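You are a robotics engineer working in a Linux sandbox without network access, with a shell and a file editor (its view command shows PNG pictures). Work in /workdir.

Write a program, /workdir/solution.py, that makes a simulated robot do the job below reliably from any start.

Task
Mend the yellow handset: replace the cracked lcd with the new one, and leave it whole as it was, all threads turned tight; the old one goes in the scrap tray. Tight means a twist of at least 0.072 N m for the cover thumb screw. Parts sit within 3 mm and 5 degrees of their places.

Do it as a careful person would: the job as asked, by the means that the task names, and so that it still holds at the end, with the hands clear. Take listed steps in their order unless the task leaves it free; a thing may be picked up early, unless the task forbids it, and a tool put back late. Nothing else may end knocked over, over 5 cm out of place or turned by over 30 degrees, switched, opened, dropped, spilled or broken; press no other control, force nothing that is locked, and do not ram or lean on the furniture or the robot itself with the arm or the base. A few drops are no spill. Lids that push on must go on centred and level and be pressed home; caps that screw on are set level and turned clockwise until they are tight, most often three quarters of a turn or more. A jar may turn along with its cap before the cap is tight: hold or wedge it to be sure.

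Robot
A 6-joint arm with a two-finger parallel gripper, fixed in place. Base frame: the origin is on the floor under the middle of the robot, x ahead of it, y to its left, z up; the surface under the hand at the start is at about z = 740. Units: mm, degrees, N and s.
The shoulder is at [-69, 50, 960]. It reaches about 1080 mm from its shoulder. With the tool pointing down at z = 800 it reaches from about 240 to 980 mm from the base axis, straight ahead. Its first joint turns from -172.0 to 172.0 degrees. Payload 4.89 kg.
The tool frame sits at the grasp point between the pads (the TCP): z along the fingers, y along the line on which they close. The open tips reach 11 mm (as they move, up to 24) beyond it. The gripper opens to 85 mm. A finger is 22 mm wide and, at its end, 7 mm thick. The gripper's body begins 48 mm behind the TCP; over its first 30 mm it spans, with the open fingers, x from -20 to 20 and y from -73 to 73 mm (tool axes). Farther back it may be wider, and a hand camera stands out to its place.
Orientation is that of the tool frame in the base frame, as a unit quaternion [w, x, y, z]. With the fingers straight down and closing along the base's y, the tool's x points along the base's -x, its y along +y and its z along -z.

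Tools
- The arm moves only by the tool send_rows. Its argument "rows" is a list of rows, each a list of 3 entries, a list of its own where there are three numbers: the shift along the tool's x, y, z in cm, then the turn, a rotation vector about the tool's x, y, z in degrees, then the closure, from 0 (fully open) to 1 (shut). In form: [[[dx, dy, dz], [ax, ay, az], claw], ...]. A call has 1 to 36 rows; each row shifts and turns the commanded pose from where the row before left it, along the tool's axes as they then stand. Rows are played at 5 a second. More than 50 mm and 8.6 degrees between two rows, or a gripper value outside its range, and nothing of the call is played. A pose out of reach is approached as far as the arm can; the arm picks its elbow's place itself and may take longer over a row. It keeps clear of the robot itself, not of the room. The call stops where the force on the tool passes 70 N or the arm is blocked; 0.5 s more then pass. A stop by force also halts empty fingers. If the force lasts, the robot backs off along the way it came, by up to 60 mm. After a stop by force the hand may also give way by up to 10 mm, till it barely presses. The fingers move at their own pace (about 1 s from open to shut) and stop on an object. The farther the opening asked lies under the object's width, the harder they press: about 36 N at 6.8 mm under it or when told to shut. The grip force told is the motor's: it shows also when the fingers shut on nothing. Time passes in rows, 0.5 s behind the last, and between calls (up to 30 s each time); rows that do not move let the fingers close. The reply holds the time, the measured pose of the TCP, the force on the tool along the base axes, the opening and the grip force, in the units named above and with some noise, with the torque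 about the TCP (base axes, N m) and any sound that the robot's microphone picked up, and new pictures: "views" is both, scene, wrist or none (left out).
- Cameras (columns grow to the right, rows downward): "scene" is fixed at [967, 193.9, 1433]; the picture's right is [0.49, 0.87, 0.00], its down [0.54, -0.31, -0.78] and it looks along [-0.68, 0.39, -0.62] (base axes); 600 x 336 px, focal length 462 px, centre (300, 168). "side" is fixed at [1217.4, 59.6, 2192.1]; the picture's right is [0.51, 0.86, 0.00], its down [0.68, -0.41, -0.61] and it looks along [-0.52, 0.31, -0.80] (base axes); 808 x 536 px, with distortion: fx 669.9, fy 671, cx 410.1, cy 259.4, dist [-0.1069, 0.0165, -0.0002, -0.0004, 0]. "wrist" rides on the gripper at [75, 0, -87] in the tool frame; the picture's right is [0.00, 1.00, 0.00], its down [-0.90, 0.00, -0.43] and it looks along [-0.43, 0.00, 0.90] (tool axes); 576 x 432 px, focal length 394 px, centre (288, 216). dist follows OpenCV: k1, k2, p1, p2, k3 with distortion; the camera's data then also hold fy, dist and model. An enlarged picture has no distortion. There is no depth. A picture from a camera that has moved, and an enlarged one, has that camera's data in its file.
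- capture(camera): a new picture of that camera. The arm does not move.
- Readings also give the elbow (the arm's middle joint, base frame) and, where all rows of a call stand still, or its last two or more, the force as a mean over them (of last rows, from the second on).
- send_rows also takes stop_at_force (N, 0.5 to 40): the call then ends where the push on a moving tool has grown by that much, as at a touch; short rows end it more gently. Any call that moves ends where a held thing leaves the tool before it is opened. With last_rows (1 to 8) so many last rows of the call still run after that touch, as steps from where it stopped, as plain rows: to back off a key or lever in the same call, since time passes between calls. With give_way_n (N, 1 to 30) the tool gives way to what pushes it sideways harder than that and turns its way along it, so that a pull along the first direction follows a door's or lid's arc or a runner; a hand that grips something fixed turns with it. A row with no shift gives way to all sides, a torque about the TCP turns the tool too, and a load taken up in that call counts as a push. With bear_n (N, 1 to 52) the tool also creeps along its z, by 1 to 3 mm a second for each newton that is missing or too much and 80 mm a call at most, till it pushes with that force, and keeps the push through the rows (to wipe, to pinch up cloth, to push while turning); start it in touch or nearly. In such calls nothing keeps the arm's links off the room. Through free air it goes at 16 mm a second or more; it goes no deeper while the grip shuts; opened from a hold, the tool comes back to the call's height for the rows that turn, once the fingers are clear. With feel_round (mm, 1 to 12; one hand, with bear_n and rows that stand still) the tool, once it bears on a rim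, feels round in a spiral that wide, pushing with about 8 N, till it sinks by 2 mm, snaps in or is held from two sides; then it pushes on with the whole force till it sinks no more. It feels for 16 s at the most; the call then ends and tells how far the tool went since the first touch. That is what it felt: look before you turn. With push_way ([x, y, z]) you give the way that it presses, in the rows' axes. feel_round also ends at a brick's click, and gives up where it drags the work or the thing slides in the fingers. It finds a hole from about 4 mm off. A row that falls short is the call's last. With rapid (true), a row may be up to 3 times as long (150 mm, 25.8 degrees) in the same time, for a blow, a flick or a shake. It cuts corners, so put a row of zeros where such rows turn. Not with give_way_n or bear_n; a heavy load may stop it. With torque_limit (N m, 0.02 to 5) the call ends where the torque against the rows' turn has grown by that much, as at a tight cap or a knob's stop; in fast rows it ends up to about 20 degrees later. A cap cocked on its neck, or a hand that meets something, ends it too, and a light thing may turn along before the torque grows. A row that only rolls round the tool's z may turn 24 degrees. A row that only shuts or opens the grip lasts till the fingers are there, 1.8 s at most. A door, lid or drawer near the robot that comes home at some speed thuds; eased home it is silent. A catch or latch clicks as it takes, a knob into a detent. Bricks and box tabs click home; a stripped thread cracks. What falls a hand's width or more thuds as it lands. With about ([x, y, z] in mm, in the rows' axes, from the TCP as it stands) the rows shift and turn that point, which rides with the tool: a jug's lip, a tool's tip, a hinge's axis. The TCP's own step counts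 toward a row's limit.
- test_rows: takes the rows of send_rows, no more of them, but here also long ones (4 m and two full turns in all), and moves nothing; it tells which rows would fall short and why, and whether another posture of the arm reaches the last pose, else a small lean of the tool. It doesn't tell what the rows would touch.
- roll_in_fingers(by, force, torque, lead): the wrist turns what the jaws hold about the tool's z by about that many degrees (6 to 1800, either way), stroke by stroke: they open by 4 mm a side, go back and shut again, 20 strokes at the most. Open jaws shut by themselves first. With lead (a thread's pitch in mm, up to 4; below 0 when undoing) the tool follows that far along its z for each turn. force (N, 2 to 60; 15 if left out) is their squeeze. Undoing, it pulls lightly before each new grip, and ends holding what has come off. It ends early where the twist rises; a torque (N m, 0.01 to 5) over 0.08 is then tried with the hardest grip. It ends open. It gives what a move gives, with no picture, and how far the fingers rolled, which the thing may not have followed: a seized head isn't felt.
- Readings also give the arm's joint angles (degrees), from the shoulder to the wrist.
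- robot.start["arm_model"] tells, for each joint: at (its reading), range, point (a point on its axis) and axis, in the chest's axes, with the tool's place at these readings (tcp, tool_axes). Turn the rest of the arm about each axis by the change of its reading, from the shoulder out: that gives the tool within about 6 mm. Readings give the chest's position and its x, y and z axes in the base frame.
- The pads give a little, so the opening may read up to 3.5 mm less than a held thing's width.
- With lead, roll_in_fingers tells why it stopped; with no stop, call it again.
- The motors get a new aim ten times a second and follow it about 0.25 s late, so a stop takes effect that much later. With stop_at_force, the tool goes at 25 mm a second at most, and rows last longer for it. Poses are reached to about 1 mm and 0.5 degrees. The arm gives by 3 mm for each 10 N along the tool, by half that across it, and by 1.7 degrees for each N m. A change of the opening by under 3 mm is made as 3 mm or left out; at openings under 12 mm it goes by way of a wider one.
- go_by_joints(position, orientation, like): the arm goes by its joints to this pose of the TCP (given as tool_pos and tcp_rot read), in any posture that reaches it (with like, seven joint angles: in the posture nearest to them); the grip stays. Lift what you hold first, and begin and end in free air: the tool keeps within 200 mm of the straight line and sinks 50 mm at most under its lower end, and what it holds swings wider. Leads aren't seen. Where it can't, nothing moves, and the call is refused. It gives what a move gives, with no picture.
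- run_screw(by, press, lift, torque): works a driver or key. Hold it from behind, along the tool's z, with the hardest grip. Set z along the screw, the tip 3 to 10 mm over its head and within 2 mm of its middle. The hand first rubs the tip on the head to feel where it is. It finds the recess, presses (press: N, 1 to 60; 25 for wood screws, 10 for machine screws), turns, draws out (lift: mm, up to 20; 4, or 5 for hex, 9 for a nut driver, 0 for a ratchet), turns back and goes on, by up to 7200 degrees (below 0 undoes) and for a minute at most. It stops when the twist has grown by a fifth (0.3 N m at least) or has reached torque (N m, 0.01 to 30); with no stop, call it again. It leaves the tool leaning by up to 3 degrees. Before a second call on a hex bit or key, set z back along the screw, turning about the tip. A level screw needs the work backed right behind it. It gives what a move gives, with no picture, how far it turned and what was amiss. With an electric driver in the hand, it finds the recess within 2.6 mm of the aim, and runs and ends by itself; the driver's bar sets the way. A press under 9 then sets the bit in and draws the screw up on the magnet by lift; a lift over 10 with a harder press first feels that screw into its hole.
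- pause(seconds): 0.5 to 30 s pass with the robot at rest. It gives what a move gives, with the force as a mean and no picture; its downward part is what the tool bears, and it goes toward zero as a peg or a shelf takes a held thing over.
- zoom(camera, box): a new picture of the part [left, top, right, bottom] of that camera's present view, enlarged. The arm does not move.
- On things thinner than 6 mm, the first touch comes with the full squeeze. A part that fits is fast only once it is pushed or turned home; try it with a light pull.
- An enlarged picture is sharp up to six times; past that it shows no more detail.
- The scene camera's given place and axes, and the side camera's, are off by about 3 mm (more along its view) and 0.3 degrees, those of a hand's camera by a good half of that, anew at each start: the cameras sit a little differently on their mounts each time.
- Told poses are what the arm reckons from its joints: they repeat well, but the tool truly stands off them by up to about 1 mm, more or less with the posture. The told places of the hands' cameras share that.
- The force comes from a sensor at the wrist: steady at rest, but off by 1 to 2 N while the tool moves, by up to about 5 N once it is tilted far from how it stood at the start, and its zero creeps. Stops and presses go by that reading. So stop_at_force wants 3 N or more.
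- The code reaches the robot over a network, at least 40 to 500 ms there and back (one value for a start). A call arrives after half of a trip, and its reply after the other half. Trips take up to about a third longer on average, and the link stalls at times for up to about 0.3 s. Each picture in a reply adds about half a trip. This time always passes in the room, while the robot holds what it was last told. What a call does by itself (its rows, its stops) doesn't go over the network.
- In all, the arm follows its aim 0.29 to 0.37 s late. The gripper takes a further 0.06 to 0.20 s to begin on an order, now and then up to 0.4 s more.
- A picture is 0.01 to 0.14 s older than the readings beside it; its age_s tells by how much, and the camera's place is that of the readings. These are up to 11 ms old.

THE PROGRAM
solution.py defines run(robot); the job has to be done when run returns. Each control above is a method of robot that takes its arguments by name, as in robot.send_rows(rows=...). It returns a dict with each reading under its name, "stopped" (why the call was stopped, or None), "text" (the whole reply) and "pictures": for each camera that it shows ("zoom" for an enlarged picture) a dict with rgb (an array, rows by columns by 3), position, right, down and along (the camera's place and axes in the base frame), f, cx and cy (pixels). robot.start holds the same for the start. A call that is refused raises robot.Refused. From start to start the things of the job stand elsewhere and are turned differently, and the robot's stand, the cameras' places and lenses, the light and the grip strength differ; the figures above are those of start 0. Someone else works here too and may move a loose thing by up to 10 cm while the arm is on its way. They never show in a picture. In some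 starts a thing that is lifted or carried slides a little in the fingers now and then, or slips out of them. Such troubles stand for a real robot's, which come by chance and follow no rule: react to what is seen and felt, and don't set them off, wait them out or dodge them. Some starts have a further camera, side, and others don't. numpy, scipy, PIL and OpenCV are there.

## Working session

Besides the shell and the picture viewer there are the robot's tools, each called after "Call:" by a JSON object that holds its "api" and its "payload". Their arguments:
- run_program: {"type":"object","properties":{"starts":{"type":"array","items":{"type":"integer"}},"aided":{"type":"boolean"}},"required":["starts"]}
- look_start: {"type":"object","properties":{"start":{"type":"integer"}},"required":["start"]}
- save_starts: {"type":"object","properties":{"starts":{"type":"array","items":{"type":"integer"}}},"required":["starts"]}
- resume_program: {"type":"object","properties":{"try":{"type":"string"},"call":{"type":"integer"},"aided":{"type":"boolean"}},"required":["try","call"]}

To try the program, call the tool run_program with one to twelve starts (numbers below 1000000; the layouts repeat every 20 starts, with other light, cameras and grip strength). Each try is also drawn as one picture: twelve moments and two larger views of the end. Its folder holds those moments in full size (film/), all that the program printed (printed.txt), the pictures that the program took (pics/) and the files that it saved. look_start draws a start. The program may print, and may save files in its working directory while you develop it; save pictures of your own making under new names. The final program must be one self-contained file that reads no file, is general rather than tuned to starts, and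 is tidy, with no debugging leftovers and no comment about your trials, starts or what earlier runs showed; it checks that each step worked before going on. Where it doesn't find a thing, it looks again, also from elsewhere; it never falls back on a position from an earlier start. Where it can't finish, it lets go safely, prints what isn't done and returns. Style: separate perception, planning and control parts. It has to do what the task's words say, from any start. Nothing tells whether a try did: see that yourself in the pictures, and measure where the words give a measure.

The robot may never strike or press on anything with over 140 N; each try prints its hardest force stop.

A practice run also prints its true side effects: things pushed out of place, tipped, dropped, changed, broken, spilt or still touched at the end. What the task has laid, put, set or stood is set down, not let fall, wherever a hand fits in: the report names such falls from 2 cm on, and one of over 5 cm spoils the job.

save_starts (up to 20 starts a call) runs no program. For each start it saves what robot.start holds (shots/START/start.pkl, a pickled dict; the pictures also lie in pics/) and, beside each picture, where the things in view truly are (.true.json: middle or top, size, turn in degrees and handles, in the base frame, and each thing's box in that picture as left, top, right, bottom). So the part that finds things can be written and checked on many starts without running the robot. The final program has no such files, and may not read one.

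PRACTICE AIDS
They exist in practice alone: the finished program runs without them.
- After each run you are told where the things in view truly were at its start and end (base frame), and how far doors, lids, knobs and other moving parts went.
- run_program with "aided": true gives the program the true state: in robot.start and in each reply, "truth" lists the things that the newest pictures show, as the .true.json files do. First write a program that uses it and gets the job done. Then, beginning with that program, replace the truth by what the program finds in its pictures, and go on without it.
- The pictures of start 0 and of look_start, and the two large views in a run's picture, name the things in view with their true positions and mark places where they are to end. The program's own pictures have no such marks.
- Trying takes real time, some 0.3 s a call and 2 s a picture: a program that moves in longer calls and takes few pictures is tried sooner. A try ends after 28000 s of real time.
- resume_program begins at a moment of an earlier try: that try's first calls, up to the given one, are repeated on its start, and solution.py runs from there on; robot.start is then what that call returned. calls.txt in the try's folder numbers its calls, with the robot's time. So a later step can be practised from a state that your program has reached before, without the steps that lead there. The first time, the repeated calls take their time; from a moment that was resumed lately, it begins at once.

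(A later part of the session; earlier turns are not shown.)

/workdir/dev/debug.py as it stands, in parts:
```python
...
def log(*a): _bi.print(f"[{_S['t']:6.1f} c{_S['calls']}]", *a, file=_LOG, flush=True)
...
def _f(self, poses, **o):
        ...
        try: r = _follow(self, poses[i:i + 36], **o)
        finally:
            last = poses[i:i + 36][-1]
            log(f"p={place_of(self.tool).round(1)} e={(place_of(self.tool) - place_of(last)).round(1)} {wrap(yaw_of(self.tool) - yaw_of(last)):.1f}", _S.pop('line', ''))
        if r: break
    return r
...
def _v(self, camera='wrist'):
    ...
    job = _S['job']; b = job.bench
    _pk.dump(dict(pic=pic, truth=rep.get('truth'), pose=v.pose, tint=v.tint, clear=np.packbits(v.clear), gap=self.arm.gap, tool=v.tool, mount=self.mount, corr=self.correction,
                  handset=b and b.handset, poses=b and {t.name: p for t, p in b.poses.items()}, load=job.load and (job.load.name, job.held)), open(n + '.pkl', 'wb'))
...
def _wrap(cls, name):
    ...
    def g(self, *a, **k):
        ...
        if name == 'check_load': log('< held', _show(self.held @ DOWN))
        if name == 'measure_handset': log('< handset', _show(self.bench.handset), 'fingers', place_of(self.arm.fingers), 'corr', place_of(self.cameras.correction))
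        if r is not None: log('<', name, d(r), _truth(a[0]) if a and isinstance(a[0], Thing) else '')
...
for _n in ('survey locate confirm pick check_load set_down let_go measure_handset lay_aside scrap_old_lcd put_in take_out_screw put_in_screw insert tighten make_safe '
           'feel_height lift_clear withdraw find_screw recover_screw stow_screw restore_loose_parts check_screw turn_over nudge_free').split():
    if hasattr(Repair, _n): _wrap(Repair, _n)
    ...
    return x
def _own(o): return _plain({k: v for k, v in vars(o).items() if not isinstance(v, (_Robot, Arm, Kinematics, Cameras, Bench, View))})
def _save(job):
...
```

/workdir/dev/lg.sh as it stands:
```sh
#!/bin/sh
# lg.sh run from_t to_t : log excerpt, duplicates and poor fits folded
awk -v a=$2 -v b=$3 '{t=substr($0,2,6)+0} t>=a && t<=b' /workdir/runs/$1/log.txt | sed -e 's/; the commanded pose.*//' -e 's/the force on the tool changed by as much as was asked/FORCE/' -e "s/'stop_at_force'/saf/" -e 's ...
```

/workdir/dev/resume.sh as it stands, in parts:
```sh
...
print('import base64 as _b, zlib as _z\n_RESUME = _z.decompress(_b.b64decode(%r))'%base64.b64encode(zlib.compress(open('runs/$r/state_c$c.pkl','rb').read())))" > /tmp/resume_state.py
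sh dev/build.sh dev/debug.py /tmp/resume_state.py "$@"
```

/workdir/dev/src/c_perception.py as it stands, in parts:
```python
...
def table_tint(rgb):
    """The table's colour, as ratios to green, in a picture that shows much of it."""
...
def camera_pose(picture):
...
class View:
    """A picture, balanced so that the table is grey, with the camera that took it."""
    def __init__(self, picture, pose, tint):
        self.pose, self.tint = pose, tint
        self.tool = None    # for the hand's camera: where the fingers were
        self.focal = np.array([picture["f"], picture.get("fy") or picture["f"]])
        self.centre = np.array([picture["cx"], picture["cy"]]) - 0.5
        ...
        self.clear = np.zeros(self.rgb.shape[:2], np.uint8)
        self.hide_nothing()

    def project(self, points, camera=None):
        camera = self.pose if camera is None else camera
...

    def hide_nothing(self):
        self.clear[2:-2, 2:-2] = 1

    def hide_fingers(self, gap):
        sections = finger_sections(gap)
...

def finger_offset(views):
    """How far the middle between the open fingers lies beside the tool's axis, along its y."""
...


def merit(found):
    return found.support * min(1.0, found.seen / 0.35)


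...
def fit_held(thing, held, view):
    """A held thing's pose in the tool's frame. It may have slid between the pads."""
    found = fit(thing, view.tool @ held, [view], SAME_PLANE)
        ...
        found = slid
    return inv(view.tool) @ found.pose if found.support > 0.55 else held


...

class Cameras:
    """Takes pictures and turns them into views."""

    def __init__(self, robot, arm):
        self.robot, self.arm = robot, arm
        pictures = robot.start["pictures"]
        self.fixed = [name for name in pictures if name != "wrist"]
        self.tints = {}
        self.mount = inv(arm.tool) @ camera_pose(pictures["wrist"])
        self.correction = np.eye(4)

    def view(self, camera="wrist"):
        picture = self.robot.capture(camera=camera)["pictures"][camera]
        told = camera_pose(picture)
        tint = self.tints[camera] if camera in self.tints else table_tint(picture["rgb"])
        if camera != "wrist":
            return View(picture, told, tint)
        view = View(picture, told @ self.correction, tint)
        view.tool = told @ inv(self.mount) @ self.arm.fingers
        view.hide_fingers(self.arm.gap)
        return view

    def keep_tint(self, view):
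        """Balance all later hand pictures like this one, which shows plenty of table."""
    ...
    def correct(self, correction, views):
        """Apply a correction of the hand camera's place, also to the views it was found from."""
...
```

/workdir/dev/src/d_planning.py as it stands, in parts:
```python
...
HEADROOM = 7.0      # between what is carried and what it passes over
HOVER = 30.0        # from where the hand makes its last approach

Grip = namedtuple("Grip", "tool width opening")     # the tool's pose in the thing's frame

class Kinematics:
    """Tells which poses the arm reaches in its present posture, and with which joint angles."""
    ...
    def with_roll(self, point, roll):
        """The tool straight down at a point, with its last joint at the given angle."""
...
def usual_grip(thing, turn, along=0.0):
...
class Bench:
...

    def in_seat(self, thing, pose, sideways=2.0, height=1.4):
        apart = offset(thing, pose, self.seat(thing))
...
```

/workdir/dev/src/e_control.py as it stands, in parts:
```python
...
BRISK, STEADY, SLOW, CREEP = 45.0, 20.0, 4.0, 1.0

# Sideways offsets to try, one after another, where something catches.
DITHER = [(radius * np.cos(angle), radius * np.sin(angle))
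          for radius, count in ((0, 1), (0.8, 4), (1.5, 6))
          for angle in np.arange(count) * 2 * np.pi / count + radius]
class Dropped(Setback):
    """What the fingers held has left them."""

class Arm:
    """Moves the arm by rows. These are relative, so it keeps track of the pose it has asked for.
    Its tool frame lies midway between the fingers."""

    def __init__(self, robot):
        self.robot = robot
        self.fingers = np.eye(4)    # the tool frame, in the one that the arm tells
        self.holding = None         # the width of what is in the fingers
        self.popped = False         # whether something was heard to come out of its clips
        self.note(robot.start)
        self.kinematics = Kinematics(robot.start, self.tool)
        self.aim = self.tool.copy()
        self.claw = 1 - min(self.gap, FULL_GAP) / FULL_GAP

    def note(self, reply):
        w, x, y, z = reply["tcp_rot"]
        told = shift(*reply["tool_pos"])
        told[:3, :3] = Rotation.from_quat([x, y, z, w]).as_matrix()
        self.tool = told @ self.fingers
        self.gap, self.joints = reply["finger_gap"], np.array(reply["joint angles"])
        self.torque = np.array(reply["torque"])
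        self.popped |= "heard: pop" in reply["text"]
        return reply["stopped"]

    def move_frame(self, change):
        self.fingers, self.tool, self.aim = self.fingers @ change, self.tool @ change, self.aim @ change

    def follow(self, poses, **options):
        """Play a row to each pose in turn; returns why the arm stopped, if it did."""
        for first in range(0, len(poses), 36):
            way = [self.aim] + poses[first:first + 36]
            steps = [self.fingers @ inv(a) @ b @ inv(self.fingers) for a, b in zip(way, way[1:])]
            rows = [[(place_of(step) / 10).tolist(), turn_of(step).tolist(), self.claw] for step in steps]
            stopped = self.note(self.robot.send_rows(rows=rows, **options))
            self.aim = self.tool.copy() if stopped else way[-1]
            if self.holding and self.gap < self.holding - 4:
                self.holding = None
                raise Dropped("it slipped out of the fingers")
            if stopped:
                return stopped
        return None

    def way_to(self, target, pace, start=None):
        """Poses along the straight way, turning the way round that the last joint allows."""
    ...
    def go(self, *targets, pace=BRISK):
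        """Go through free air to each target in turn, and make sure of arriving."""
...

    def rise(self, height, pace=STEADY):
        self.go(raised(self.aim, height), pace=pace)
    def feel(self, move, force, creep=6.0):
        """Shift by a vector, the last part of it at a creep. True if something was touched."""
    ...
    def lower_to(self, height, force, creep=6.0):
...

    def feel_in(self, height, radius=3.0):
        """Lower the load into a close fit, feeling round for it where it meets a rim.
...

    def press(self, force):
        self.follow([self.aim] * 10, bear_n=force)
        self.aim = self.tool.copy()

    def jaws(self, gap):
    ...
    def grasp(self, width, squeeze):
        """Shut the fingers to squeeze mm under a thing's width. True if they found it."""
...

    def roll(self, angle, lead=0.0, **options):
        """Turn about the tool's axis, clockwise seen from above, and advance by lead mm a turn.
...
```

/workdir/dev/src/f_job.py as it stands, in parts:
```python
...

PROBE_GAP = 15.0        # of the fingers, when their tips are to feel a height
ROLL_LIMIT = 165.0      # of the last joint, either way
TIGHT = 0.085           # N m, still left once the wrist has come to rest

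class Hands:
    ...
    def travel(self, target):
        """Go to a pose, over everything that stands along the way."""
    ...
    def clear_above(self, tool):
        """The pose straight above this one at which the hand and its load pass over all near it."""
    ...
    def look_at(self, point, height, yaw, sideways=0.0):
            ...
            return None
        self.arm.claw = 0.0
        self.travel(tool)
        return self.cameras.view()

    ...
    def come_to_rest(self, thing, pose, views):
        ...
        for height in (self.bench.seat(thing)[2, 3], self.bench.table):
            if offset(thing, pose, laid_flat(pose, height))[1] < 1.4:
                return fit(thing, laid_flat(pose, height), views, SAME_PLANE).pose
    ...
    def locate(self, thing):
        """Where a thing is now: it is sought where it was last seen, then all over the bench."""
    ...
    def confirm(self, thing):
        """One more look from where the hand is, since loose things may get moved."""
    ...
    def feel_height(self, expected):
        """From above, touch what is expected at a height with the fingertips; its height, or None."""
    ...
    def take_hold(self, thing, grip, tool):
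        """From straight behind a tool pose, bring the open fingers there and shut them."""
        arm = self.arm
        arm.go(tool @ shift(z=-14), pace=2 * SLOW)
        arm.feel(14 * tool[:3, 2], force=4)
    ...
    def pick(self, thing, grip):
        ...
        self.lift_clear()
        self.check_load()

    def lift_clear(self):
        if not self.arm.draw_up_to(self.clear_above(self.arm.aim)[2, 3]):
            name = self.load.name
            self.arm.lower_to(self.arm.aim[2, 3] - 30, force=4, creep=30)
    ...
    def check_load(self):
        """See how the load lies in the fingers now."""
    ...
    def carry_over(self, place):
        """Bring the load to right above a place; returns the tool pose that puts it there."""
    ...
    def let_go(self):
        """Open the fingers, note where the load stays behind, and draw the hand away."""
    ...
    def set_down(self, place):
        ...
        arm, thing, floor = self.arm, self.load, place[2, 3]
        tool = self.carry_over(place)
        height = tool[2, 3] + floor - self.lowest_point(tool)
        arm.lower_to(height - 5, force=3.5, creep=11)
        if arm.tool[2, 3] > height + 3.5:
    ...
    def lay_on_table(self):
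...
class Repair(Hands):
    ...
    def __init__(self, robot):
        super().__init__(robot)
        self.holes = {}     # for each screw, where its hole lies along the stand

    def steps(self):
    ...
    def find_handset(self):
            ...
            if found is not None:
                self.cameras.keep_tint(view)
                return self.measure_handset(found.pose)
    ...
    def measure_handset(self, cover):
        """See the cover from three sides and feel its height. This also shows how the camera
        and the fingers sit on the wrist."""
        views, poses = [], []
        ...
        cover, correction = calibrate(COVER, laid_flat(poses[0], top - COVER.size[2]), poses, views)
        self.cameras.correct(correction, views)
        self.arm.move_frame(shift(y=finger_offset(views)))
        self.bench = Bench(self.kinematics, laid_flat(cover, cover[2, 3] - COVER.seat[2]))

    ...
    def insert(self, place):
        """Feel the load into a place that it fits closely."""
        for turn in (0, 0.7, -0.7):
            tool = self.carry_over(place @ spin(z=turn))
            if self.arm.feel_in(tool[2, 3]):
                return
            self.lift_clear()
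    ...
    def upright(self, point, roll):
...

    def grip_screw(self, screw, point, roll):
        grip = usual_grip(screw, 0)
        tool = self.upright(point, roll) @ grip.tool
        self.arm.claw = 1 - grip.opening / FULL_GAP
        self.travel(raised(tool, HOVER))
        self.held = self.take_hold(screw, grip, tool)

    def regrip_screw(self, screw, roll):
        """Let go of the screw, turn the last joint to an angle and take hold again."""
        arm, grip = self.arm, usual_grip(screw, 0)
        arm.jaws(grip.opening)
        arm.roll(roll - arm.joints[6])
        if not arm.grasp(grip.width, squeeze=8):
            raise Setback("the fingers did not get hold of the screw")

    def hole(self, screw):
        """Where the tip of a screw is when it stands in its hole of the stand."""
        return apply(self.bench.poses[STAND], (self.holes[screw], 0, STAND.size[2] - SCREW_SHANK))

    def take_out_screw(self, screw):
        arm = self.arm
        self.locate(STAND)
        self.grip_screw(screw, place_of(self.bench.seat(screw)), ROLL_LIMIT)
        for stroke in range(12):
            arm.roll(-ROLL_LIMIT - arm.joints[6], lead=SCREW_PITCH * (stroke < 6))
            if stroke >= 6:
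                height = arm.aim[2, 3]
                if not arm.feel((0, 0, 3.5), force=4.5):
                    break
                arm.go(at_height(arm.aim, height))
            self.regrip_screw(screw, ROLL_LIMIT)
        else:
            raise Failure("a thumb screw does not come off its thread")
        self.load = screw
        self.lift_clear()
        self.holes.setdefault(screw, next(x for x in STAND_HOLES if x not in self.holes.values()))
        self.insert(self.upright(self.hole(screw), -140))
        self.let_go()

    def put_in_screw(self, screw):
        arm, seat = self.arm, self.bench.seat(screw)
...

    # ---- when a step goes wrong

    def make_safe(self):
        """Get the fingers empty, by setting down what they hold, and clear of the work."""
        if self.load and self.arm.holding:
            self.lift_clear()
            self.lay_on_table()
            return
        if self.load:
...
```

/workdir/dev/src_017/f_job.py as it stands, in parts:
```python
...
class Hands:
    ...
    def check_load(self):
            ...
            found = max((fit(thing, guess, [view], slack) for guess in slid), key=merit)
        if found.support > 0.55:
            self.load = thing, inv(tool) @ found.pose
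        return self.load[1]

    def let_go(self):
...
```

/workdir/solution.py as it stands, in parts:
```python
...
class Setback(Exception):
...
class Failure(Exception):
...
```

```bash
cd /workdir; sh dev/lg.sh 021_start3 270 400 0.75 | grep -v "fit " | head -90
```

```text
[ 270.9 c101] p=[142.1 714.4 819.6] e=[ 1.2 -0.9 -3.5] 0.4 r8 {saf: 4.5} j6=-165.3 F=[0.2, -0.6, -0.8] Tz=0.0 gap=14.8 ff=28.4 
[ 270.9 c101] > insert [180.63 847.96 744.84] y-147.09 t0.0,0.0
[ 273.7 c102] p=[181.3 847.4 797.3] e=[ 0.7 -0.5 -2.9] 0.1 r10 j6=-140.2 F=[0.4, -0.5, -0.4] Tz=0.03 gap=14.8 ff=28.2 
[ 274.7 c103] p=[180.7 848.3 800.2] e=[0.1 0.4 0. ] 0.1 r1 j6=-140.2 F=[0.4, -0.5, -1.0] Tz=0.0 gap=14.8 ff=28.5 
[ 274.7 c103] > check_load
[ 274.7 c103] < held [ 0.06 0. 33.27] y-0.00 t0.0,0.0
[ 275.7 c104] p=[180.8 848.4 800.2] e=[0.2 0.5 0. ] 0.1 r1 j6=-140.2 F=[0.4, -0.5, -0.8] Tz=-0.01 gap=14.8 ff=28.1 
[ 275.7 c104] > feel_in 778.1120348766982
[ 280.7 c105] p=[180.8 848.3 781.5] e=[0.2 0.4 5.4] 0.1 r26 {saf: 4} j6=-140.2 F=[0.1, -0.4, 0.2] Tz=0.02 gap=14.8 ff=28.0 stopped in row 22: FORCE
[ 285.5 c106] p=[178.1 848.3 776.3] e=[-2.5 0.4 -5.2] 0.1 r4 {'feel_round': 3.0, 'bear_n': 7} j6=-140.0 F=[0.5, -0.8, 1.1] Tz=0.0 gap=14.8 ff=27.9 the tool went since the first touch: [-2.8,
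[ 285.5 c106] < feel_in True 
[ 285.5 c106] > let_go
[ 286.9 c107] p=[178.1 848.3 776.3] e=[0. 0. 0.] -0.0 r1 j6=-140.0 F=[0.5, -0.5, -0.5] Tz=0.01 gap=25.6 ff=0.0 
[ 288.3 c108] p=[178.1 848.5 806.1] e=[-0. 0.3 -0.2] 0.0 r3 j6=-140.0 F=[0.1, -0.6, -1.1] Tz=0.01 gap=25.6 ff=0.1 
[ 288.3 c108] === STATE c108 step 4
[ 288.3 c108] > lay_aside back cover
[ 288.3 c108] > locate back cover
[ 295.7 c109] p=[ 67.4 732.5 889.2] e=[ 0.4 -0.1 1.4] -0.0 r33 j6=123.8 F=[0.5, -0.2, -0.5] Tz=0.01 gap=85.1 ff=0.1 
[ 295.7 c110] view v015 wrist
[ 297.5 c111] p=[124. 789.2 888.5] e=[0.4 0.1 0.7] -0.1 r4 j6=120.6 F=[0.2, -0.4, -0.5] Tz=0.0 gap=85.1 ff=0.1 
[ 297.5 c112] view v016 wrist
[ 297.5 c112] < locate [104.43 752.6 772.84] y-44.65 t0.0,-0.0 truth [103.0, 753.0, 778.0] y-45.0 t0
[ 297.5 c112] > plan_grip back cover [104.43 752.6 772.84] y-44.65 t0.0,-0.0 -45.02670615184769
[ 297.5 c112] < plan_grip Grip([ 0. 0. 22.02] y-0.00 t0.0,-0.0 w56 o67) truth [103.0, 753.0, 778.0] y-45.0 t0
[ 297.5 c112] > pick back cover Grip([ 0. 0. 22.02] y-0.00 t0.0,-0.0 w56 o67)
[ 300.5 c113] p=[105.1 752.8 826. ] e=[0.7 0.2 1.1] 0.1 r4 j6=120.9 F=[0.3, -0.2, 0.1] Tz=0.02 gap=67.1 ff=0.1 
[ 300.5 c113] > confirm back cover
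[ 300.5 c114] view v017 wrist
[ 300.5 c114] < confirm [104.22 752.21 772.85] y-44.60 t0.0,-0.0 truth [103.0, 753.0, 778.0] y-45.0 t0
[ 301.9 c115] p=[104.5 752.3 810.3] e=[0.3 0.1 1.4] 0.0 r2 j6=120.9 F=[0.3, -0.6, -0.3] Tz=0.02 gap=67.1 ff=0.1 
[ 304.5 c116] p=[104.7 752.3 795.5] e=[0.5 0.1 0.6] 0.0 r9 {saf: 4} j6=120.9 F=[0.3, -0.5, -0.4] Tz=0.02 gap=67.1 ff=0.0 
[ 306.6 c117] p=[103.7 751.8 795.6] e=[-0.5 -0.4 0.7] -0.1 r1 j6=120.9 F=[-1.8, -2.3, 0.1] Tz=0.0 gap=56.0 ff=21.7 
[ 306.6 c117] > lift_clear
[ 310.8 c118] p=[104.6 752.3 811.4] e=[0.4 0.1 0.9] -0.1 r17 {saf: 4.5} j6=120.9 F=[0.0, -0.1, -1.0] Tz=0.0 gap=56.0 ff=21.7 
[ 310.8 c118] > check_load
[ 310.8 c119] view v018 wrist
[ 310.8 c119] < held [ 0.31 0.11 22.25] y0.42 t-0.0,-0.4
[ 310.8 c119] > plan_spot back cover [ 0.31 0.11 22.25] y0.42 t-0.0,-0.4 [104.45 752.64 789.15] y-45.09 t-0.0,-0.3
[ 310.8 c119] < plan_spot [-38.02 724.59 739.84] y-45.03 t0.0,0.0 truth [104.0, 754.0, 794.0] y-45.0 t0
[ 310.8 c119] > set_down [-38.02 724.59 739.84] y-45.03 t0.0,0.0
[ 313.2 c120] p=[ 0.6 732. 811.5] e=[38.4 7.8 27.4] -0.1 r11 j6=128.7 F=[0.5, -0.2, -0.5] Tz=0.01 gap=48.8 ff=0.0 stopped in row 7: the held thing left the tool
[ 313.2 c120] ## While taking off the back cover: it slipped out of the fingers.
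[ 313.2 c120] === STATE c120 step 4
[ 313.2 c120] > make_safe
[ 313.2 c120] > let_go
[ 314.4 c121] p=[ 0.3 731.9 811.5] e=[-0.3 -0.1 0. ] 0.0 r1 j6=128.7 F=[0.5, -0.3, -0.3] Tz=0.0 gap=59.9 ff=0.0 
[ 315.8 c122] p=[ 0.3 731.7 841.2] e=[-0.3 -0.2 -0.3] 0.0 r3 j6=128.7 F=[-0.1, -0.4, -1.1] Tz=0.01 gap=59.9 ff=0.0 
[ 315.8 c122] > lay_aside back cover
[ 315.8 c122] > locate back cover
[ 317.8 c123] p=[-36.4 711.9 854.9] e=[-0.5 -0.3 0.1] 0.1 r3 j6=132.0 F=[0.6, -0.5, -0.5] Tz=0.01 gap=84.8 ff=0.1 
[ 317.8 c124] view v019 wrist
[ 319.6 c125] p=[ 20.9 768.3 854.6] e=[ 0.1 -0.3 -0.2] 0.1 r4 j6=127.9 F=[-0.3, -0.5, -0.6] Tz=0.01 gap=84.8 ff=0.0 
[ 319.6 c126] view v020 wrist
[ 321.6 c127] p=[ -2.7 726.2 854.9] e=[ 0.2 -0.5 0.1] 0.1 r4 j6=138.2 F=[0.4, 0.3, -0.5] Tz=0.01 gap=84.8 ff=0.1 
[ 321.6 c128] view v021 wrist
[ 323.4 c129] p=[ 62.2 773.4 855.1] e=[ 0.3 -0.3 0.3] 0.1 r4 j6=133.7 F=[-0.2, -0.3, -0.4] Tz=0.0 gap=84.8 ff=0.1 
[ 323.4 c130] view v022 wrist
[ 323.4 c130] < locate [ 34.92 743.02 751.75] y-47.84 t23.0,-0.1 truth [32.0, 742.0, 756.0] y-48.0 t23
[ 323.4 c130] > plan_grip back cover [ 34.92 743.02 751.75] y-47.84 t23.0,-0.1 -45.02670615184769
[ 323.4 c130] < plan_grip Grip([-45. 0. 22.52] y-0.00 t0.0,-0.0 w56 o67) truth [32.0, 742.0, 756.0] y-48.0 t23
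[ 323.4 c130] > pick back cover Grip([-45. 0. 22.52] y-0.00 t0.0,-0.0 w56 o67)
[ 328.8 c131] p=[-11. 762. 800.3] e=[-0.4 -0.6 0.3] -0.1 r6 j6=136.0 F=[0.8, -1.1, -0.8] Tz=0.05 gap=66.8 ff=0.1 
[ 328.8 c131] > confirm back cover
[ 328.8 c132] view v023 wrist
[ 328.8 c132] < confirm [ 34.69 742.96 751.66] y-47.90 t23.0,-0.0 truth [32.0, 742.0, 756.0] y-48.0 t23
[ 330.4 c133] p=[ -6. 766.2 785. ] e=[ 0.1 -0.6 -0.2] 0.0 r3 j6=135.7 F=[0.3, -1.5, -0.7] Tz=0.04 gap=66.8 ff=0.0 
[ 333.1 c134] p=[ -1.9 770.5 772.2] e=[ 0.2 0.1 -0.1] 0.0 r9 {saf: 4} j6=135.3 F=[0.6, -1.1, -0.9] Tz=0.04 gap=66.8 ff=0.0 
[ 335.1 c135] p=[ -2.1 770.4 772.5] e=[-0. -0. 0.2] 0.0 r1 j6=135.4 F=[0.5, -1.3, -0.9] Tz=0.04 gap=56.0 ff=21.4 
[ 335.1 c135] > lift_clear
[ 343.1 c136] p=[ -2.2 770.3 813.8] e=[-0.1 -0.1 0.7] 0.0 r36 {saf: 4.5} j6=135.3 F=[0.7, -1.3, -1.7] Tz=0.05 gap=56.0 ff=21.1 
[ 345.3 c137] p=[ -2. 770.1 819.6] e=[ 0.1 -0.3 -0.3] 0.0 r7 {saf: 4.5} j6=135.3 F=[0.6, -1.3, -1.4] Tz=0.04 gap=56.0 ff=21.3 
[ 345.3 c137] > check_load
[ 345.3 c138] view v024 wrist
[ 345.3 c138] < held [-44.88 -0.22 22.34] y0.26 t-0.0,-0.0
[ 345.3 c138] > plan_spot back cover [-44.88 -0.22 22.34] y0.26 t-0.0,-0.0 [ 34.39 742.46 798.94] y-48.18 t22.7,0.1
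[ 345.3 c138] < plan_spot [-38.02 724.59 739.84] y-45.03 t0.0,0.0 truth [34.0, 742.0, 803.0] y-48.0 t23
[ 345.3 c138] > set_down [-38.02 724.59 739.84] y-45.03 t0.0,0.0
[ 347.9 c139] p=[-69.2 756.1 784.4] e=[ 0.6 -0.2 0.2] 0.2 r7 j6=134.2 F=[0.4, -0.2, -0.3] Tz=0.01 gap=56.0 ff=21.3 
[ 347.9 c139] > check_load
[ 347.9 c140] view v025 wrist
[ 347.9 c140] < held [-44.89 -0.23 22.35] y0.30 t-0.0,-0.0
[ 349.2 c141] p=[-69.2 756.1 784.4] e=[ 0.6 -0.2 0.2] 0.2 r1 j6=134.2 F=[0.3, -0.1, -0.3] Tz=0.01 gap=56.0 ff=21.3 
[ 352.4 c142] p=[-69.3 756.5 764.1] e=[0.5 0.2 6.9] 0.2 r16 {saf: 3.5} j6=134.2 F=[0.7, -0.3, 0.3] Tz=0.0 gap=56.0 ff=21.4 stopped in row 13: FORCE
[ 352.4 c142] > let_go
[ 354.0 c143] p=[-69.3 756.5 764.1] e=[0.5 0.2 0. ] 0.2 r1 j6=134.2 F=[0.4, -0.3, 0.1] Tz=0.0 gap=67.1 ff=0.1 
[ 355.6 c144] p=[-69.3 756.5 793.8] e=[ 0.5 0.2 -0.3] 0.2 r4 j6=134.2 F=[-0.1, -0.6, -0.8] Tz=-0.02 gap=67.1 ff=0.0 
[ 355.6 c144] < set_down True 
[ 355.6 c144] === STATE c144 step 5
[ 355.6 c144] > lay_aside chassis
[ 355.6 c144] > locate chassis
```

```bash
cd /workdir; grep -h -o "stopped in row.*" runs/021_start*/log.txt | sed 's/row [0-9]*/row N/' | cut -c1-260 | sort | uniq -c | sort -rn | head; sed -n 15,23p runs/023_start0/calls.txt | cut -c1-300; sh dev/lg.sh 021_start0 560 730 0.75 | grep -v "fit " | head -70
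```

```text
     40 stopped in row N: the force on the tool changed by as much as was asked; the commanded pose now lies on the row's line, as far along as the tool got
      9 stopped in row N: it sank and bears again, or is held from two sides; the commanded pose is now the measured one
      1 stopped in row N: the torque grew by the amount asked; the commanded pose is now the measured one
      1 stopped in row N: the held thing left the tool; the commanded pose is now the measured one
15 29.2 s send_rows
16 35.9 s send_rows
17 40.5 s send_rows
18 42.8 s send_rows
19 45.1 s send_rows
20 47.5 s send_rows
21 54.1 s send_rows
22 56.8 s send_rows
23 57.8 s go_by_joints
[ 561.4 c261] p=[378.2 446.8 761.8] e=[ 0. -0.3 -0.3] 0.0 r10 {saf: 4} j6=40.4 F=[0.1, 0.4, 1.0] Tz=0.02 gap=67.3 ff=0.0 
[ 563.3 c262] p=[378.2 446.8 762. ] e=[ 0. -0.3 -0.1] 0.0 r1 j6=40.4 F=[0.3, 0.6, 1.1] Tz=0.01 gap=56.0 ff=31.1 
[ 563.3 c262] > lift_clear
[ 571.2 c263] p=[377.8 446.6 803.7] e=[-0.4 -0.5 0.8] 0.0 r36 {saf: 4.5} j6=40.4 F=[0.3, 0.5, -0.3] Tz=-0.02 gap=56.0 ff=31.1 
[ 573.3 c264] p=[378.4 447. 810.8] e=[ 0.2 -0.1 1. ] 0.0 r7 {saf: 4.5} j6=40.4 F=[0.1, 0.0, 0.1] Tz=0.02 gap=56.0 ff=31.0 
[ 573.3 c264] > check_load
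[ 573.3 c265] view v063 wrist
[ 573.3 c265] < held [-0.09 -0.13 21.7 ] y-0.04 t-0.0,-0.0
[ 573.3 c265] > insert [389.89 554.2 773.03] y0.12 t0.0,0.0
[ 575.8 c266] p=[389.3 554.7 810.3] e=[-0.5 0.4 0.6] 0.0 r8 j6=47.2 F=[0.0, 0.2, 0.1] Tz=0.02 gap=56.0 ff=31.0 
[ 575.8 c266] > check_load
[ 575.8 c267] view v064 wrist
[ 575.8 c267] < held [-0.09 -0.14 21.69] y-0.03 t-0.0,-0.0
[ 576.9 c268] p=[389.4 554.6 810.4] e=[-0.4 0.3 0.7] 0.0 r1 j6=47.2 F=[-0.1, 0.0, 0.2] Tz=0.01 gap=56.0 ff=30.7 
[ 576.9 c268] > feel_in 794.7215795030888
[ 581.5 c269] p=[389.6 554.8 794.8] e=[-0.2 0.5 2.1] 0.0 r19 {saf: 4} j6=47.2 F=[0.1, 0.6, 0.5] Tz=0.01 gap=56.0 ff=31.3 stopped in row 19: FORCE
[ 581.5 c269] < feel_in True 
[ 581.5 c269] > let_go
[ 582.8 c270] p=[389.7 554.8 794.8] e=[-0.1 0.5 0. ] 0.0 r1 j6=47.2 F=[-0.2, 0.5, 0.6] Tz=-0.01 gap=66.9 ff=0.0 
[ 584.0 c271] p=[389.2 554.4 825.3] e=[-0.6 0.1 0.5] 0.0 r3 j6=47.2 F=[0.7, 0.0, 0.2] Tz=0.0 gap=66.9 ff=0.0 
[ 584.0 c271] > locate back cover
[ 585.9 c272] p=[378.5 514.5 888.2] e=[ 0.2 -0.1 0.1] -0.0 r4 j6=45.4 F=[0.5, 0.2, -0.1] Tz=0.0 gap=84.7 ff=0.0 
[ 585.9 c273] view v065 wrist
[ 587.5 c274] p=[378.3 595. 887.7] e=[ 0.2 0.4 -0.4] -0.0 r4 j6=50.3 F=[-0.1, -0.2, 0.8] Tz=0.02 gap=84.7 ff=0.1 
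[ 587.5 c275] view v066 wrist
[ 587.5 c275] < locate [389.68 554.55 773.03] y0.22 t0.0,-0.0 truth [390.0, 555.0, 778.0] y0.0 t0
[ 587.5 c275] === STATE c275 step 12
[ 587.5 c275] > put_in_screw thumb screw
[ 587.5 c275] > locate screw stand
[ 589.8 c276] p=[378.8 626.2 856.6] e=[-0.4 -0.3 -0.4] -0.0 r3 j6=51.9 F=[-0.2, 0.3, 0.1] Tz=0.02 gap=84.7 ff=0.1 
[ 589.8 c277] view v067 wrist
[ 591.4 c278] p=[379.1 706.3 856.7] e=[ 0.1 -0.2 -0.3] -0.0 r4 j6=55.6 F=[0.6, -0.1, -0.2] Tz=-0.01 gap=84.7 ff=0.1 
[ 591.4 c279] view v068 wrist
[ 591.4 c279] < locate [392.29 665.94 740.04] y-3.32 t0.0,0.0 truth [393.0, 667.0, 746.0] y-3.0 t0
[ 596.0 c280] p=[375.5 666.5 807.9] e=[ 0.2 -0.5 -0.2] -0.1 r15 j6=-49.8 F=[-0.3, 0.6, 0.3] Tz=0.03 gap=26.4 ff=0.1 
[ 597.3 c281] p=[375.6 666.9 791.4] e=[ 0.3 -0.1 -0.7] -0.1 r3 j6=-49.8 F=[0.2, 0.3, 0.9] Tz=0.01 gap=26.4 ff=0.1 
[ 600.0 c282] p=[375.4 667.1 777.1] e=[ 0.1 0.1 -1. ] -0.1 r10 {saf: 4} j6=-49.7 F=[-0.3, -0.2, 0.5] Tz=0.04 gap=26.4 ff=0.0 
[ 602.1 c283] p=[375.3 667.2 777.2] e=[-0. 0.2 -0.9] -0.1 r1 j6=-49.7 F=[-0.2, -0.5, 0.9] Tz=0.02 gap=15.2 ff=27.9 
[ 603.2 c284] p=[375.3 667.2 777.2] e=[-0. 0.2 -0.9] -0.1 r1 j6=-49.7 F=[-0.1, -0.3, 0.8] Tz=0.02 gap=25.6 ff=0.0 
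[ 604.6 c285] p=[376. 666.7 776.9] e=[ 0.7 -0.2 -1.2] -0.1 r4 {'rapid': np.True_} j6=-140.4 F=[0.1, -0.1, 0.5] Tz=0.0 gap=25.6 ff=0.0 
[ 605.9 c286] p=[376. 666.7 777.1] e=[ 0.7 -0.2 -1. ] -0.1 r1 j6=-140.4 F=[0.3, 0.3, 0.8] Tz=0.0 gap=14.8 ff=22.0 
[ 605.9 c286] > lift_clear
[ 611.0 c287] p=[375.5 666.6 798. ] e=[ 0.2 -0.3 -0.4] -0.1 r22 {saf: 4.5} j6=-140.4 F=[0.5, 0.3, 0.3] Tz=0.0 gap=14.8 ff=22.0 
[ 611.0 c287] > insert [333.89 554.08 780.03] y-143.79 t0.0,0.0
[ 613.7 c288] p=[334.2 554.1 822.2] e=[0.5 0.1 0.1] -0.1 r10 j6=-165.1 F=[0.4, 0.3, 0.3] Tz=0.0 gap=14.8 ff=22.3 
[ 613.7 c288] > check_load
[ 613.7 c288] < held [ 0.14 0. 32.06] y-0.00 t0.0,0.0
[ 614.6 c289] p=[334. 554. 822.1] e=[ 0.3 -0. 0. ] -0.1 r1 j6=-165.1 F=[0.2, 0.4, 0.2] Tz=0.01 gap=14.8 ff=21.9 
[ 614.6 c289] > feel_in 812.0906230588903
[ 617.6 c290] p=[333.8 554. 815.3] e=[ 0.1 -0. 5.2] -0.1 r14 {saf: 4} j6=-165.1 F=[0.4, 0.3, 0.6] Tz=0.01 gap=14.8 ff=22.1 stopped in row 12: FORCE
[ 629.2 c291] p=[334.9 557. 811.3] e=[ 1.1 3. -4. ] -0.6 r4 {'feel_round': 3.0, 'bear_n': 7} j6=-164.4 F=[0.8, -0.4, 1.7] Tz=0.01 gap=14.8 ff=22.6 the tool went since the first touch: [0.8, 
[ 629.2 c291] < feel_in True 
[ 632.9 c292] p=[333.8 556.5 810.8] e=[-1.1 -0.5 0.1] -0.1 r15 {'rapid': np.True_, 'torque_limit': 0.07} j6=164.9 F=[-2.3, -1.8, -1.4] Tz=0.03 gap=14.8 ff=22.3 
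[ 634.2 c293] p=[334. 557.5 811.6] e=[-0.9 0.5 0.9] -0.1 r1 j6=165.2 F=[0.3, -0.1, 0.3] Tz=0.0 gap=26.0 ff=0.0 
[ 637.8 c294] p=[334.9 556.9 811.3] e=[ 0.1 -0.1 0.6] 0.2 r15 {'rapid': np.True_} j6=-165.5 F=[-0.5, 0.3, 0.6] Tz=-0.01 gap=26.0 ff=0.0 
[ 639.1 c295] p=[334.8 557. 811.3] e=[-0. -0. 0.6] -0.3 r1 j6=-165.0 F=[-0.8, 0.7, 0.6] Tz=-0.02 gap=14.8 ff=21.6 
[ 644.0 c296] p=[333.9 557. 810.8] e=[-1. 0. 0.8] -0.1 r15 {'rapid': np.True_, 'torque_limit': 0.07} j6=164.8 F=[-2.8, -1.1, 0.7] Tz=0.03 gap=14.8 ff=35.8 
[ 645.3 c297] p=[334.7 557.3 810.9] e=[-0.2 0.3 0.9] -0.1 r1 j6=165.0 F=[0.0, -0.3, 0.2] Tz=0.0 gap=26.4 ff=0.1 
[ 649.0 c298] p=[334.5 557.3 811.1] e=[-0.3 0.3 1.1] -0.2 r15 {'rapid': np.True_} j6=-165.2 F=[0.5, -0.1, 0.3] Tz=0.01 gap=26.4 ff=0.1 
[ 650.4 c299] p=[334.9 556.8 811.2] e=[ 0.1 -0.2 1.2] -0.2 r1 j6=-165.1 F=[1.1, -1.3, 0.5] Tz=0.02 gap=14.8 ff=23.7 
[ 654.1 c300] p=[333.7 556.6 810.6] e=[-1.2 -0.5 1.2] -0.3 r15 {'rapid': np.True_, 'torque_limit': 0.07} j6=165.2 F=[-2.4, -2.4, 1.7] Tz=0.0 gap=14.8 ff=23.8 
[ 655.4 c301] p=[335.2 557. 810.7] e=[0.3 0. 1.3] 0.1 r1 j6=164.9 F=[-0.1, -0.1, 0.5] Tz=0.01 gap=26.0 ff=0.1 
[ 659.1 c302] p=[334.4 557.1 811. ] e=[-0.4 0.1 1.6] -0.2 r15 {'rapid': np.True_} j6=-164.8 F=[0.2, 0.3, -0.1] Tz=0.02 gap=26.0 ff=0.1 
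[ 660.4 c303] p=[334.6 556.8 811. ] e=[-0.2 -0.2 1.6] -0.2 r1 j6=-164.8 F=[0.7, -1.0, 0.0] Tz=0.0 gap=14.8 ff=21.2 
[ 664.0 c304] p=[333.8 556.7 810.3] e=[-1.1 -0.4 1.6] -0.4 r15 {'rapid': np.True_, 'torque_limit': 0.07} j6=165.1 F=[-2.6, -1.5, -0.1] Tz=0.04 gap=14.8 ff=21.8 
[ 665.1 c305] p=[334.6 557.2 811.4] e=[-0.3 0.2 2.7] -0.3 r1 j6=165.0 F=[0.1, 0.3, 0.0] Tz=0.01 gap=26.0 ff=0.1 
[ 668.8 c306] p=[334.7 556.7 811.2] e=[-0.1 -0.3 2.5] 0.0 r15 {'rapid': np.True_} j6=-165.2 F=[0.0, 0.4, 0.5] Tz=0.02 gap=26.0 ff=0.0 
[ 670.1 c307] p=[334.7 556.8 811.3] e=[-0.1 -0.2 2.6] -0.4 r1 j6=-164.7 F=[0.0, 0.8, 0.5] Tz=0.03 gap=14.8 ff=21.9 
[ 673.8 c308] p=[333.7 556.6 810.9] e=[-1.2 -0.4 2.8] -0.2 r15 {'rapid': np.True_, 'torque_limit': 0.07} j6=164.7 F=[-2.2, -1.3, 1.1] Tz=0.0 gap=14.8 ff=36.0 
[ 675.0 c309] p=[334.5 557.1 811. ] e=[-0.4 0.1 2.9] -0.2 r1 j6=164.7 F=[0.5, 0.1, 0.5] Tz=0.01 gap=26.4 ff=0.1 
```

```bash
cd /workdir; cp -r dev/src dev/src_021; python - <<'EOF'
import re
def sub(path, old, new, count=1):
    s=open(path).read(); assert old in s, (path, old[:60]); open(path,'w').write(s.replace(old,new,count))
P='dev/src/c_perception.py'
sub(P,"""        self.tool = None    # for the hand's camera: where the fingers were
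""","""        self.tool = None    # for the hand's camera: where the tool was
""")
sub(P,"""        self.hide_nothing()

    def project""","""        self.clear[2:-2, 2:-2] = 1

    def project""")
sub(P,"""    def hide_nothing(self):
        self.clear[2:-2, 2:-2] = 1

""","")
s=open(P).read(); i=s.index("def finger_offset"); j=s.index("def merit"); s=s[:i]+s[j:]
i=s.index("class Cameras:")
s=s[:i]+'''class Cameras:
    """Takes pictures and turns them into views."""

    def __init__(self, robot, arm):
        self.robot, self.arm = robot, arm
        pictures = robot.start["pictures"]
        self.fixed = [name for name in pictures if name != "wrist"]
        self.mount = inv(arm.tool) @ camera_pose(pictures["wrist"])     # of the hand camera
        self.tint = None    # of the table in the hand camera, once it has seen plenty of it

    def view(self, camera="wrist"):
        if camera != "wrist":
            picture = self.robot.capture(camera=camera)["pictures"][camera]
            return View(picture, camera_pose(picture), table_tint(picture["rgb"]))
        picture = self.arm.picture()
        tint = table_tint(picture["rgb"]) if self.tint is None else self.tint
        view = View(picture, self.arm.tool @ self.mount, tint)
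        view.tool = self.arm.tool
        view.hide_fingers(self.arm.gap)
        return view
'''
open(P,'w').write(s)
sub(P,'''    """A held thing's pose in the tool's frame. It may have slid between the pads."""''','''    """A held thing's pose in the tool's frame. It may have slid, but lies midway between the pads."""''')
sub(P,"""    return inv(view.tool) @ found.pose if found.support > 0.55 else held
""","""    if found.support > 0.55:
        held = inv(view.tool) @ found.pose
    return shift(y=-held[1, 3]) @ held
""")

P='dev/src/e_control.py'
s=open(P).read(); i=s.index("class Arm:"); j=s.index("    def way_to")
s=s[:i]+'''class Arm:
    """Moves the arm by rows. These are relative, so it keeps track of the pose it has asked for."""

    def __init__(self, robot):
        self.robot = robot
        self.holding = None     # the width of what is in the fingers
        self.popped = False     # whether something was heard to come out of its clips
        self.note(robot.start)
        self.kinematics = Kinematics(robot.start, self.tool)
        self.aim = self.tool
        self.claw = 1 - min(self.gap, FULL_GAP) / FULL_GAP

    def note(self, reply):
        w, x, y, z = reply["tcp_rot"]
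        self.reply, self.tool = reply, shift(*reply["tool_pos"])
        self.tool[:3, :3] = Rotation.from_quat([x, y, z, w]).as_matrix()
        self.gap, self.joints = reply["finger_gap"], np.array(reply["joint angles"])
        self.popped |= "heard: pop" in reply["text"]
        return reply["stopped"]

    def row_to(self, pose):
        """Move the aim to a pose by one row, rounded as the arm rounds it."""
        step = inv(self.aim) @ pose
        move, turn = (place_of(step) / 10).round(2), turn_of(step).round(1)
        self.aim = self.aim @ shift(*(10 * move)) @ spin(*turn)
        return [move.tolist(), turn.tolist(), self.claw]

    def follow(self, poses, **options):
        """Play a row to each pose in turn; returns why the arm stopped, if it did."""
        for first in range(0, len(poses), 36):
            rows = [self.row_to(pose) for pose in poses[first:first + 36]]
            stopped = self.note(self.robot.send_rows(rows=rows, **options))
            if stopped:
                self.aim = self.tool
            if self.holding and self.gap < self.holding - 4:
                self.holding = None
                raise Dropped("it slipped out of the fingers")
            if stopped:
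                return stopped
        return None

    def picture(self):
        """A picture from the hand camera, together with a fresh reading of the tool's pose."""
        self.follow([self.aim], views="wrist")
        return self.reply["pictures"]["wrist"]

'''+s[j:]
i=s.index("    def go("); j=s.index("    def rise")
s=s[:i]+'''    def go(self, *targets, pace=BRISK, within=ROUGHLY):
        """Go through free air to each target in turn, and make up for falling short of the last."""
        for _ in range(4):
            way = [self.aim]
            for target in targets:
                way += self.way_to(target, pace, way[-1])
            stopped = self.follow(way[1:])
            if stopped:
                raise Setback(f"the arm was stopped on its way ({stopped})")
            rest = inv(self.tool) @ way[-1]
            miss = max(np.linalg.norm(place_of(rest)), 1.5 * np.linalg.norm(turn_of(rest)))
            if miss < within:
                return
            self.aim, targets = self.tool, targets[-1:]
        if miss > ROUGHLY:
            raise Setback("the arm does not get to where it is sent")

'''+s[j:]
i=s.index("    def feel_in("); j=s.index("    def press")
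s=s[:i]+'''    def feel_in(self, target):
        """Lower the load into a close fit; where it meets a rim, try again a little to the side.
        True if it came to rest with the tool at the target's height."""
        above, height = self.aim[2, 3], target[2, 3]
        for x, y in DITHER[:1] + DITHER:
            self.go(shift(x, y, 0) @ at_height(target, above), pace=SLOW, within=EXACTLY)
            if not self.lower_to(height - 4, force=4, creep=40):
                return False
            if self.tool[2, 3] < height + 1.5:
                return True
            above = self.tool[2, 3] + 2.5
            self.go(at_height(self.aim, above))
        return False

'''+s[j:]
s=s.replace("""        self.follow([self.aim] * 10, bear_n=force)
        self.aim = self.tool.copy()
""","""        self.follow([self.aim] * 10, bear_n=force)
        self.aim = self.tool
""")
i=s.index("    def roll(")
s=s[:i]+'''    def roll_to(self, angle, lead=0.0, **options):
        """Turn the last joint to an angle, advancing by lead mm for each turn clockwise as seen
        from above. True if something stopped it."""
        turn = angle - self.joints[6]
        turns = np.linspace(0, turn, int(abs(turn) / 23) + 2)[1:]
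        way = [self.aim @ shift(z=lead * by / 360) @ spin(z=by) for by in turns]
        return bool(self.follow(way, rapid=bool(abs(turn) > 8.4), **options))

    @property
    def twist(self):
        """The torque on the tool about the vertical."""
        return self.reply["torque"][2]

    def resting_twist(self):
        readings = []
        for _ in range(3):
            self.note(self.robot.pause(seconds=0.5))
            readings.append(self.twist)
        return float(np.mean(readings))


'''
s=s.replace("""# Sideways offsets""","""# How close the arm is to get, in mm.
ROUGHLY, EXACTLY = 2.0, 0.35

# Sideways offsets""")
open(P,'w').write(s)

P='dev/src/d_planning.py'
sub(P,"sideways=2.0, height=1.4):","sideways=2.0, height=FLUSH):")
sub(P,"""HOVER = 30.0        # from where the hand makes its last approach
""","""HOVER = 30.0        # from where the hand makes its last approach
FLUSH = 2.1         # a thing that is seen within this of a height lies there
""")

P='dev/src/f_job.py'
sub(P,"PROBE_GAP = 15.0 ","PROBE_GAP = 8.0  ")
sub(P,"""        self.arm.claw = 0.0
        self.travel(tool)
""","""        if not self.load:
            self.arm.claw = 0.0
        self.travel(tool)
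""")
sub(P,"[1] < 1.4:","[1] < FLUSH:")
sub(P,"arm.go(tool @ shift(z=-14), pace=2 * SLOW)","arm.go(tool @ shift(z=-14), pace=2 * SLOW, within=2 * EXACTLY)")
sub(P,"""        self.check_load()
        tool = place @ inv(self.held)
        self.arm.go(self.clear_above(tool), pace=SLOW)
        return tool
""","""        self.check_load()
        return place @ inv(self.held)
""")
sub(P,"""        tool = self.carry_over(place)
        height =""","""        tool = self.carry_over(place)
        arm.go(self.clear_above(tool), pace=SLOW)
        height =""")
sub(P,"self.cameras.keep_tint(view)","self.cameras.tint = view.tint")
sub(P,"""        self.cameras.correct(correction, views)
        self.arm.move_frame(shift(y=finger_offset(views)))
""","""        self.cameras.mount = self.cameras.mount @ correction
""")
sub(P,'''This also shows how the camera
        and the fingers sit on the wrist."""''','''This also shows how the camera
        truly sits on the wrist."""''')
sub(P,"""            tool = self.carry_over(place @ spin(z=turn))
            if self.arm.feel_in(tool[2, 3]):
""","""            if self.arm.feel_in(self.carry_over(place @ spin(z=turn))):
""")
s=open(P).read(); i=s.index("    def grip_screw("); j=s.index("    # ---- when a step goes wrong")
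s=s[:i]+'''    def grip_screw(self, screw, point, roll):
        grip = usual_grip(screw, 0)
        tool = self.upright(point, roll) @ grip.tool
        self.arm.claw = 1 - grip.opening / FULL_GAP
        self.travel(raised(tool, HOVER))
        self.held = self.take_hold(screw, grip, tool)

    def release_screw(self, screw, roll):
        """Let go of a screw that stands in a hole, and turn the last joint to an angle."""
        self.arm.jaws(usual_grip(screw, 0).opening)
        self.arm.roll_to(roll)

    def regrip_screw(self, screw):
        if not self.arm.grasp(screw.size[1], squeeze=8):
            raise Setback("the fingers did not get hold of the screw")
        self.held = shift(x=-self.held[0, 3]) @ self.held

    def on_post(self, screw):
        return self.load is not screw and self.bench.in_seat(screw, self.bench.poses[screw], height=2 * SCREW_TRAVEL)

    def feel_screw(self, screw, roll):
        """Touch the head of a screw on its post; how much higher it stands than when tight."""
        seat = self.bench.seat(screw)
        top = apply(seat, (0, 0, screw.size[2]))
        self.travel(self.kinematics.with_roll(top + (0, 0, 45), roll))
        height = self.feel_height(top[2])
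        if height is None:
            raise Failure("a thumb screw is missing from its post")
        self.bench.poses[screw] = raised(seat, height - top[2])
        return height - top[2]

    def screwed_out(self, screw):
        """How much higher the screw in the fingers stands than when tight."""
        return (self.arm.aim @ self.held)[2, 3] - self.bench.seat(screw)[2, 3]

    def hole(self, screw):
        """Where the tip of a screw is when it stands in its hole of the stand."""
        stand = self.bench.poses[STAND]
        along = self.holes[screw] * np.sign(stand[:3, 0] @ self.bench.handset[:3, 0])
        return apply(stand, (along, 0, STAND.size[2] - SCREW_SHANK))

    def unscrew(self, screw):
        arm = self.arm
        self.feel_screw(screw, ROLL_LIMIT)
        self.grip_screw(screw, place_of(self.bench.poses[screw]), ROLL_LIMIT)
        for _ in range(12):
            threaded = self.screwed_out(screw) < SCREW_TRAVEL - 0.5
            arm.roll_to(-ROLL_LIMIT, lead=SCREW_PITCH * threaded)
            if not threaded:
                turned = arm.aim
                if not arm.feel((0, 0, 3.5), force=4.5):
                    self.load = screw
                    return self.lift_clear()
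                arm.follow([turned])
            self.release_screw(screw, ROLL_LIMIT)
            self.regrip_screw(screw)
        raise Failure("a thumb screw does not come off its thread")

    def stow_screw(self, screw):
        """Put the screw in the fingers into its hole of the stand."""
        self.carry_over(self.upright(self.hole(screw), -140))
        self.confirm(STAND)
        self.insert(self.upright(self.hole(screw), -140))
        self.let_go()
        self.stowed.add(screw)

    def take_out_screw(self, screw):
        self.locate(STAND)
        if self.on_post(screw):
            self.unscrew(screw)
        if self.load is not screw:
            raise Failure("a thumb screw has been dropped")
        self.stow_screw(screw)

    def fetch_screw(self, screw):
        """Take a screw from the stand. Two grips at right angles centre it in the fingers."""
        if screw not in self.stowed:
            raise Failure("a thumb screw has been dropped")
        self.locate(STAND)
        self.grip_screw(screw, self.hole(screw), -50)
        self.release_screw(screw, -140)
        self.regrip_screw(screw)
        self.stowed.remove(screw)
        self.load = screw
        self.lift_clear()

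    def put_in_screw(self, screw):
        seat = self.bench.seat(screw)
        if self.on_post(screw):
            self.feel_screw(screw, -ROLL_LIMIT)
            self.grip_screw(screw, place_of(self.bench.poses[screw]), -ROLL_LIMIT)
        else:
            if self.load is not screw:
                self.fetch_screw(screw)
            self.insert(self.upright(apply(seat, (0, 0, SCREW_TRAVEL)), -ROLL_LIMIT))
            self.load, self.bench.poses[screw] = None, raised(seat, SCREW_TRAVEL)
        self.run_down(screw)
        self.tighten(screw)
        self.let_go()
        if self.feel_screw(screw, self.arm.joints[6]) > 1.3:
            self.unscrew(screw)
            raise Setback("the screw got tight before it was down")

    def centre_on_post(self, screw):
        line = shift(*self.bench.seat(screw)[:2, 3] - self.arm.aim[:2, 3]) @ self.arm.aim
        self.arm.go(line, within=EXACTLY)

    def run_down(self, screw):
        """Turn the screw in till it begins to bear."""
        for stroke in range(12):
            if self.arm.roll_to(ROLL_LIMIT, lead=SCREW_PITCH * (self.screwed_out(screw) > 0), torque_limit=0.07):
                return
            self.release_screw(screw, -ROLL_LIMIT)
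            if stroke == 0:
                self.centre_on_post(screw)
            self.regrip_screw(screw)
        raise Setback("the screw turns without getting tight")

    def tighten(self, screw):
        """Turn on in small steps till the twist stays, also with the wrist at rest."""
        arm = self.arm
        self.release_screw(screw, -100)
        self.centre_on_post(screw)
        idle = arm.resting_twist()
        self.regrip_screw(screw)
        twists = [0.0]
        for _ in range(25):
            arm.roll_to(arm.joints[6] + 8)
            twists.append(arm.twist - idle)
            if min(twists[-2:]) >= TIGHT + 0.013:
                return
        if np.mean(twists[-8:]) < TIGHT:
            raise Setback("the screw does not get tight")

'''+s[j:]
s=s.replace("TIGHT = 0.085           # N m, still left once the wrist has come to rest","TIGHT = 0.072           # N m")
s=s.replace("""        self.holes = {}     # for each screw, where its hole lies along the stand
""","""        self.holes = dict(zip(SCREWS, STAND_HOLES))     # where each screw's hole lies along the stand
        self.stowed = set()                             # the screws that are in the stand
""")
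s=s.replace('''        """Get the fingers empty, by setting down what they hold, and clear of the work."""
        if self.load and self.arm.holding:
            self.lift_clear()
            self.lay_on_table()
            return''','''        """Get the hand clear of the work, and set down what it holds unless that is a screw."""
        if self.load and self.arm.holding:
            self.lift_clear()
            if self.load not in SCREWS:
                self.lay_on_table()
            return''')
open(P,'w').write(s)

P='dev/debug.py'
sub(P,", corr=self.correction,",",")
sub(P,"'fingers', place_of(self.arm.fingers), 'corr', place_of(self.cameras.correction))","'mount', place_of(self.cameras.mount))")
sub(P,"'feel_height lift_clear","'feel_height feel_screw unscrew fetch_screw run_down lift_clear")
sub(P,"if not isinstance(v, (_Robot,","if k != 'reply' and not isinstance(v, (_Robot,")
sub(P,"""        finally:
            last = poses[i:i + 36][-1]
""","""        finally:
            last = poses[i:i + 36][-1]
            if 'views' in o: _S.pop('line', ''); continue
""")
EOF
python - <<'EOF'
s=open('/workdir/dev/debug.py').read()
s=s.replace("""            if 'views' in o: _S.pop('line', ''); continue
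            log(""","""            if 'views' not in o or self.reply['stopped']: log(""")
open('/workdir/dev/debug.py','w').write(s)
EOF
sh dev/build.sh dev/debug.py; grep -n "copy()" dev/src/*.py; python -m pyflakes solution.py 2>/dev/null | head
```

```text
1688 solution.py
dev/src/a_geometry.py:63:    return pose[:3, 3].copy()
dev/src/d_planning.py:39:        joints = self.home.copy()
```

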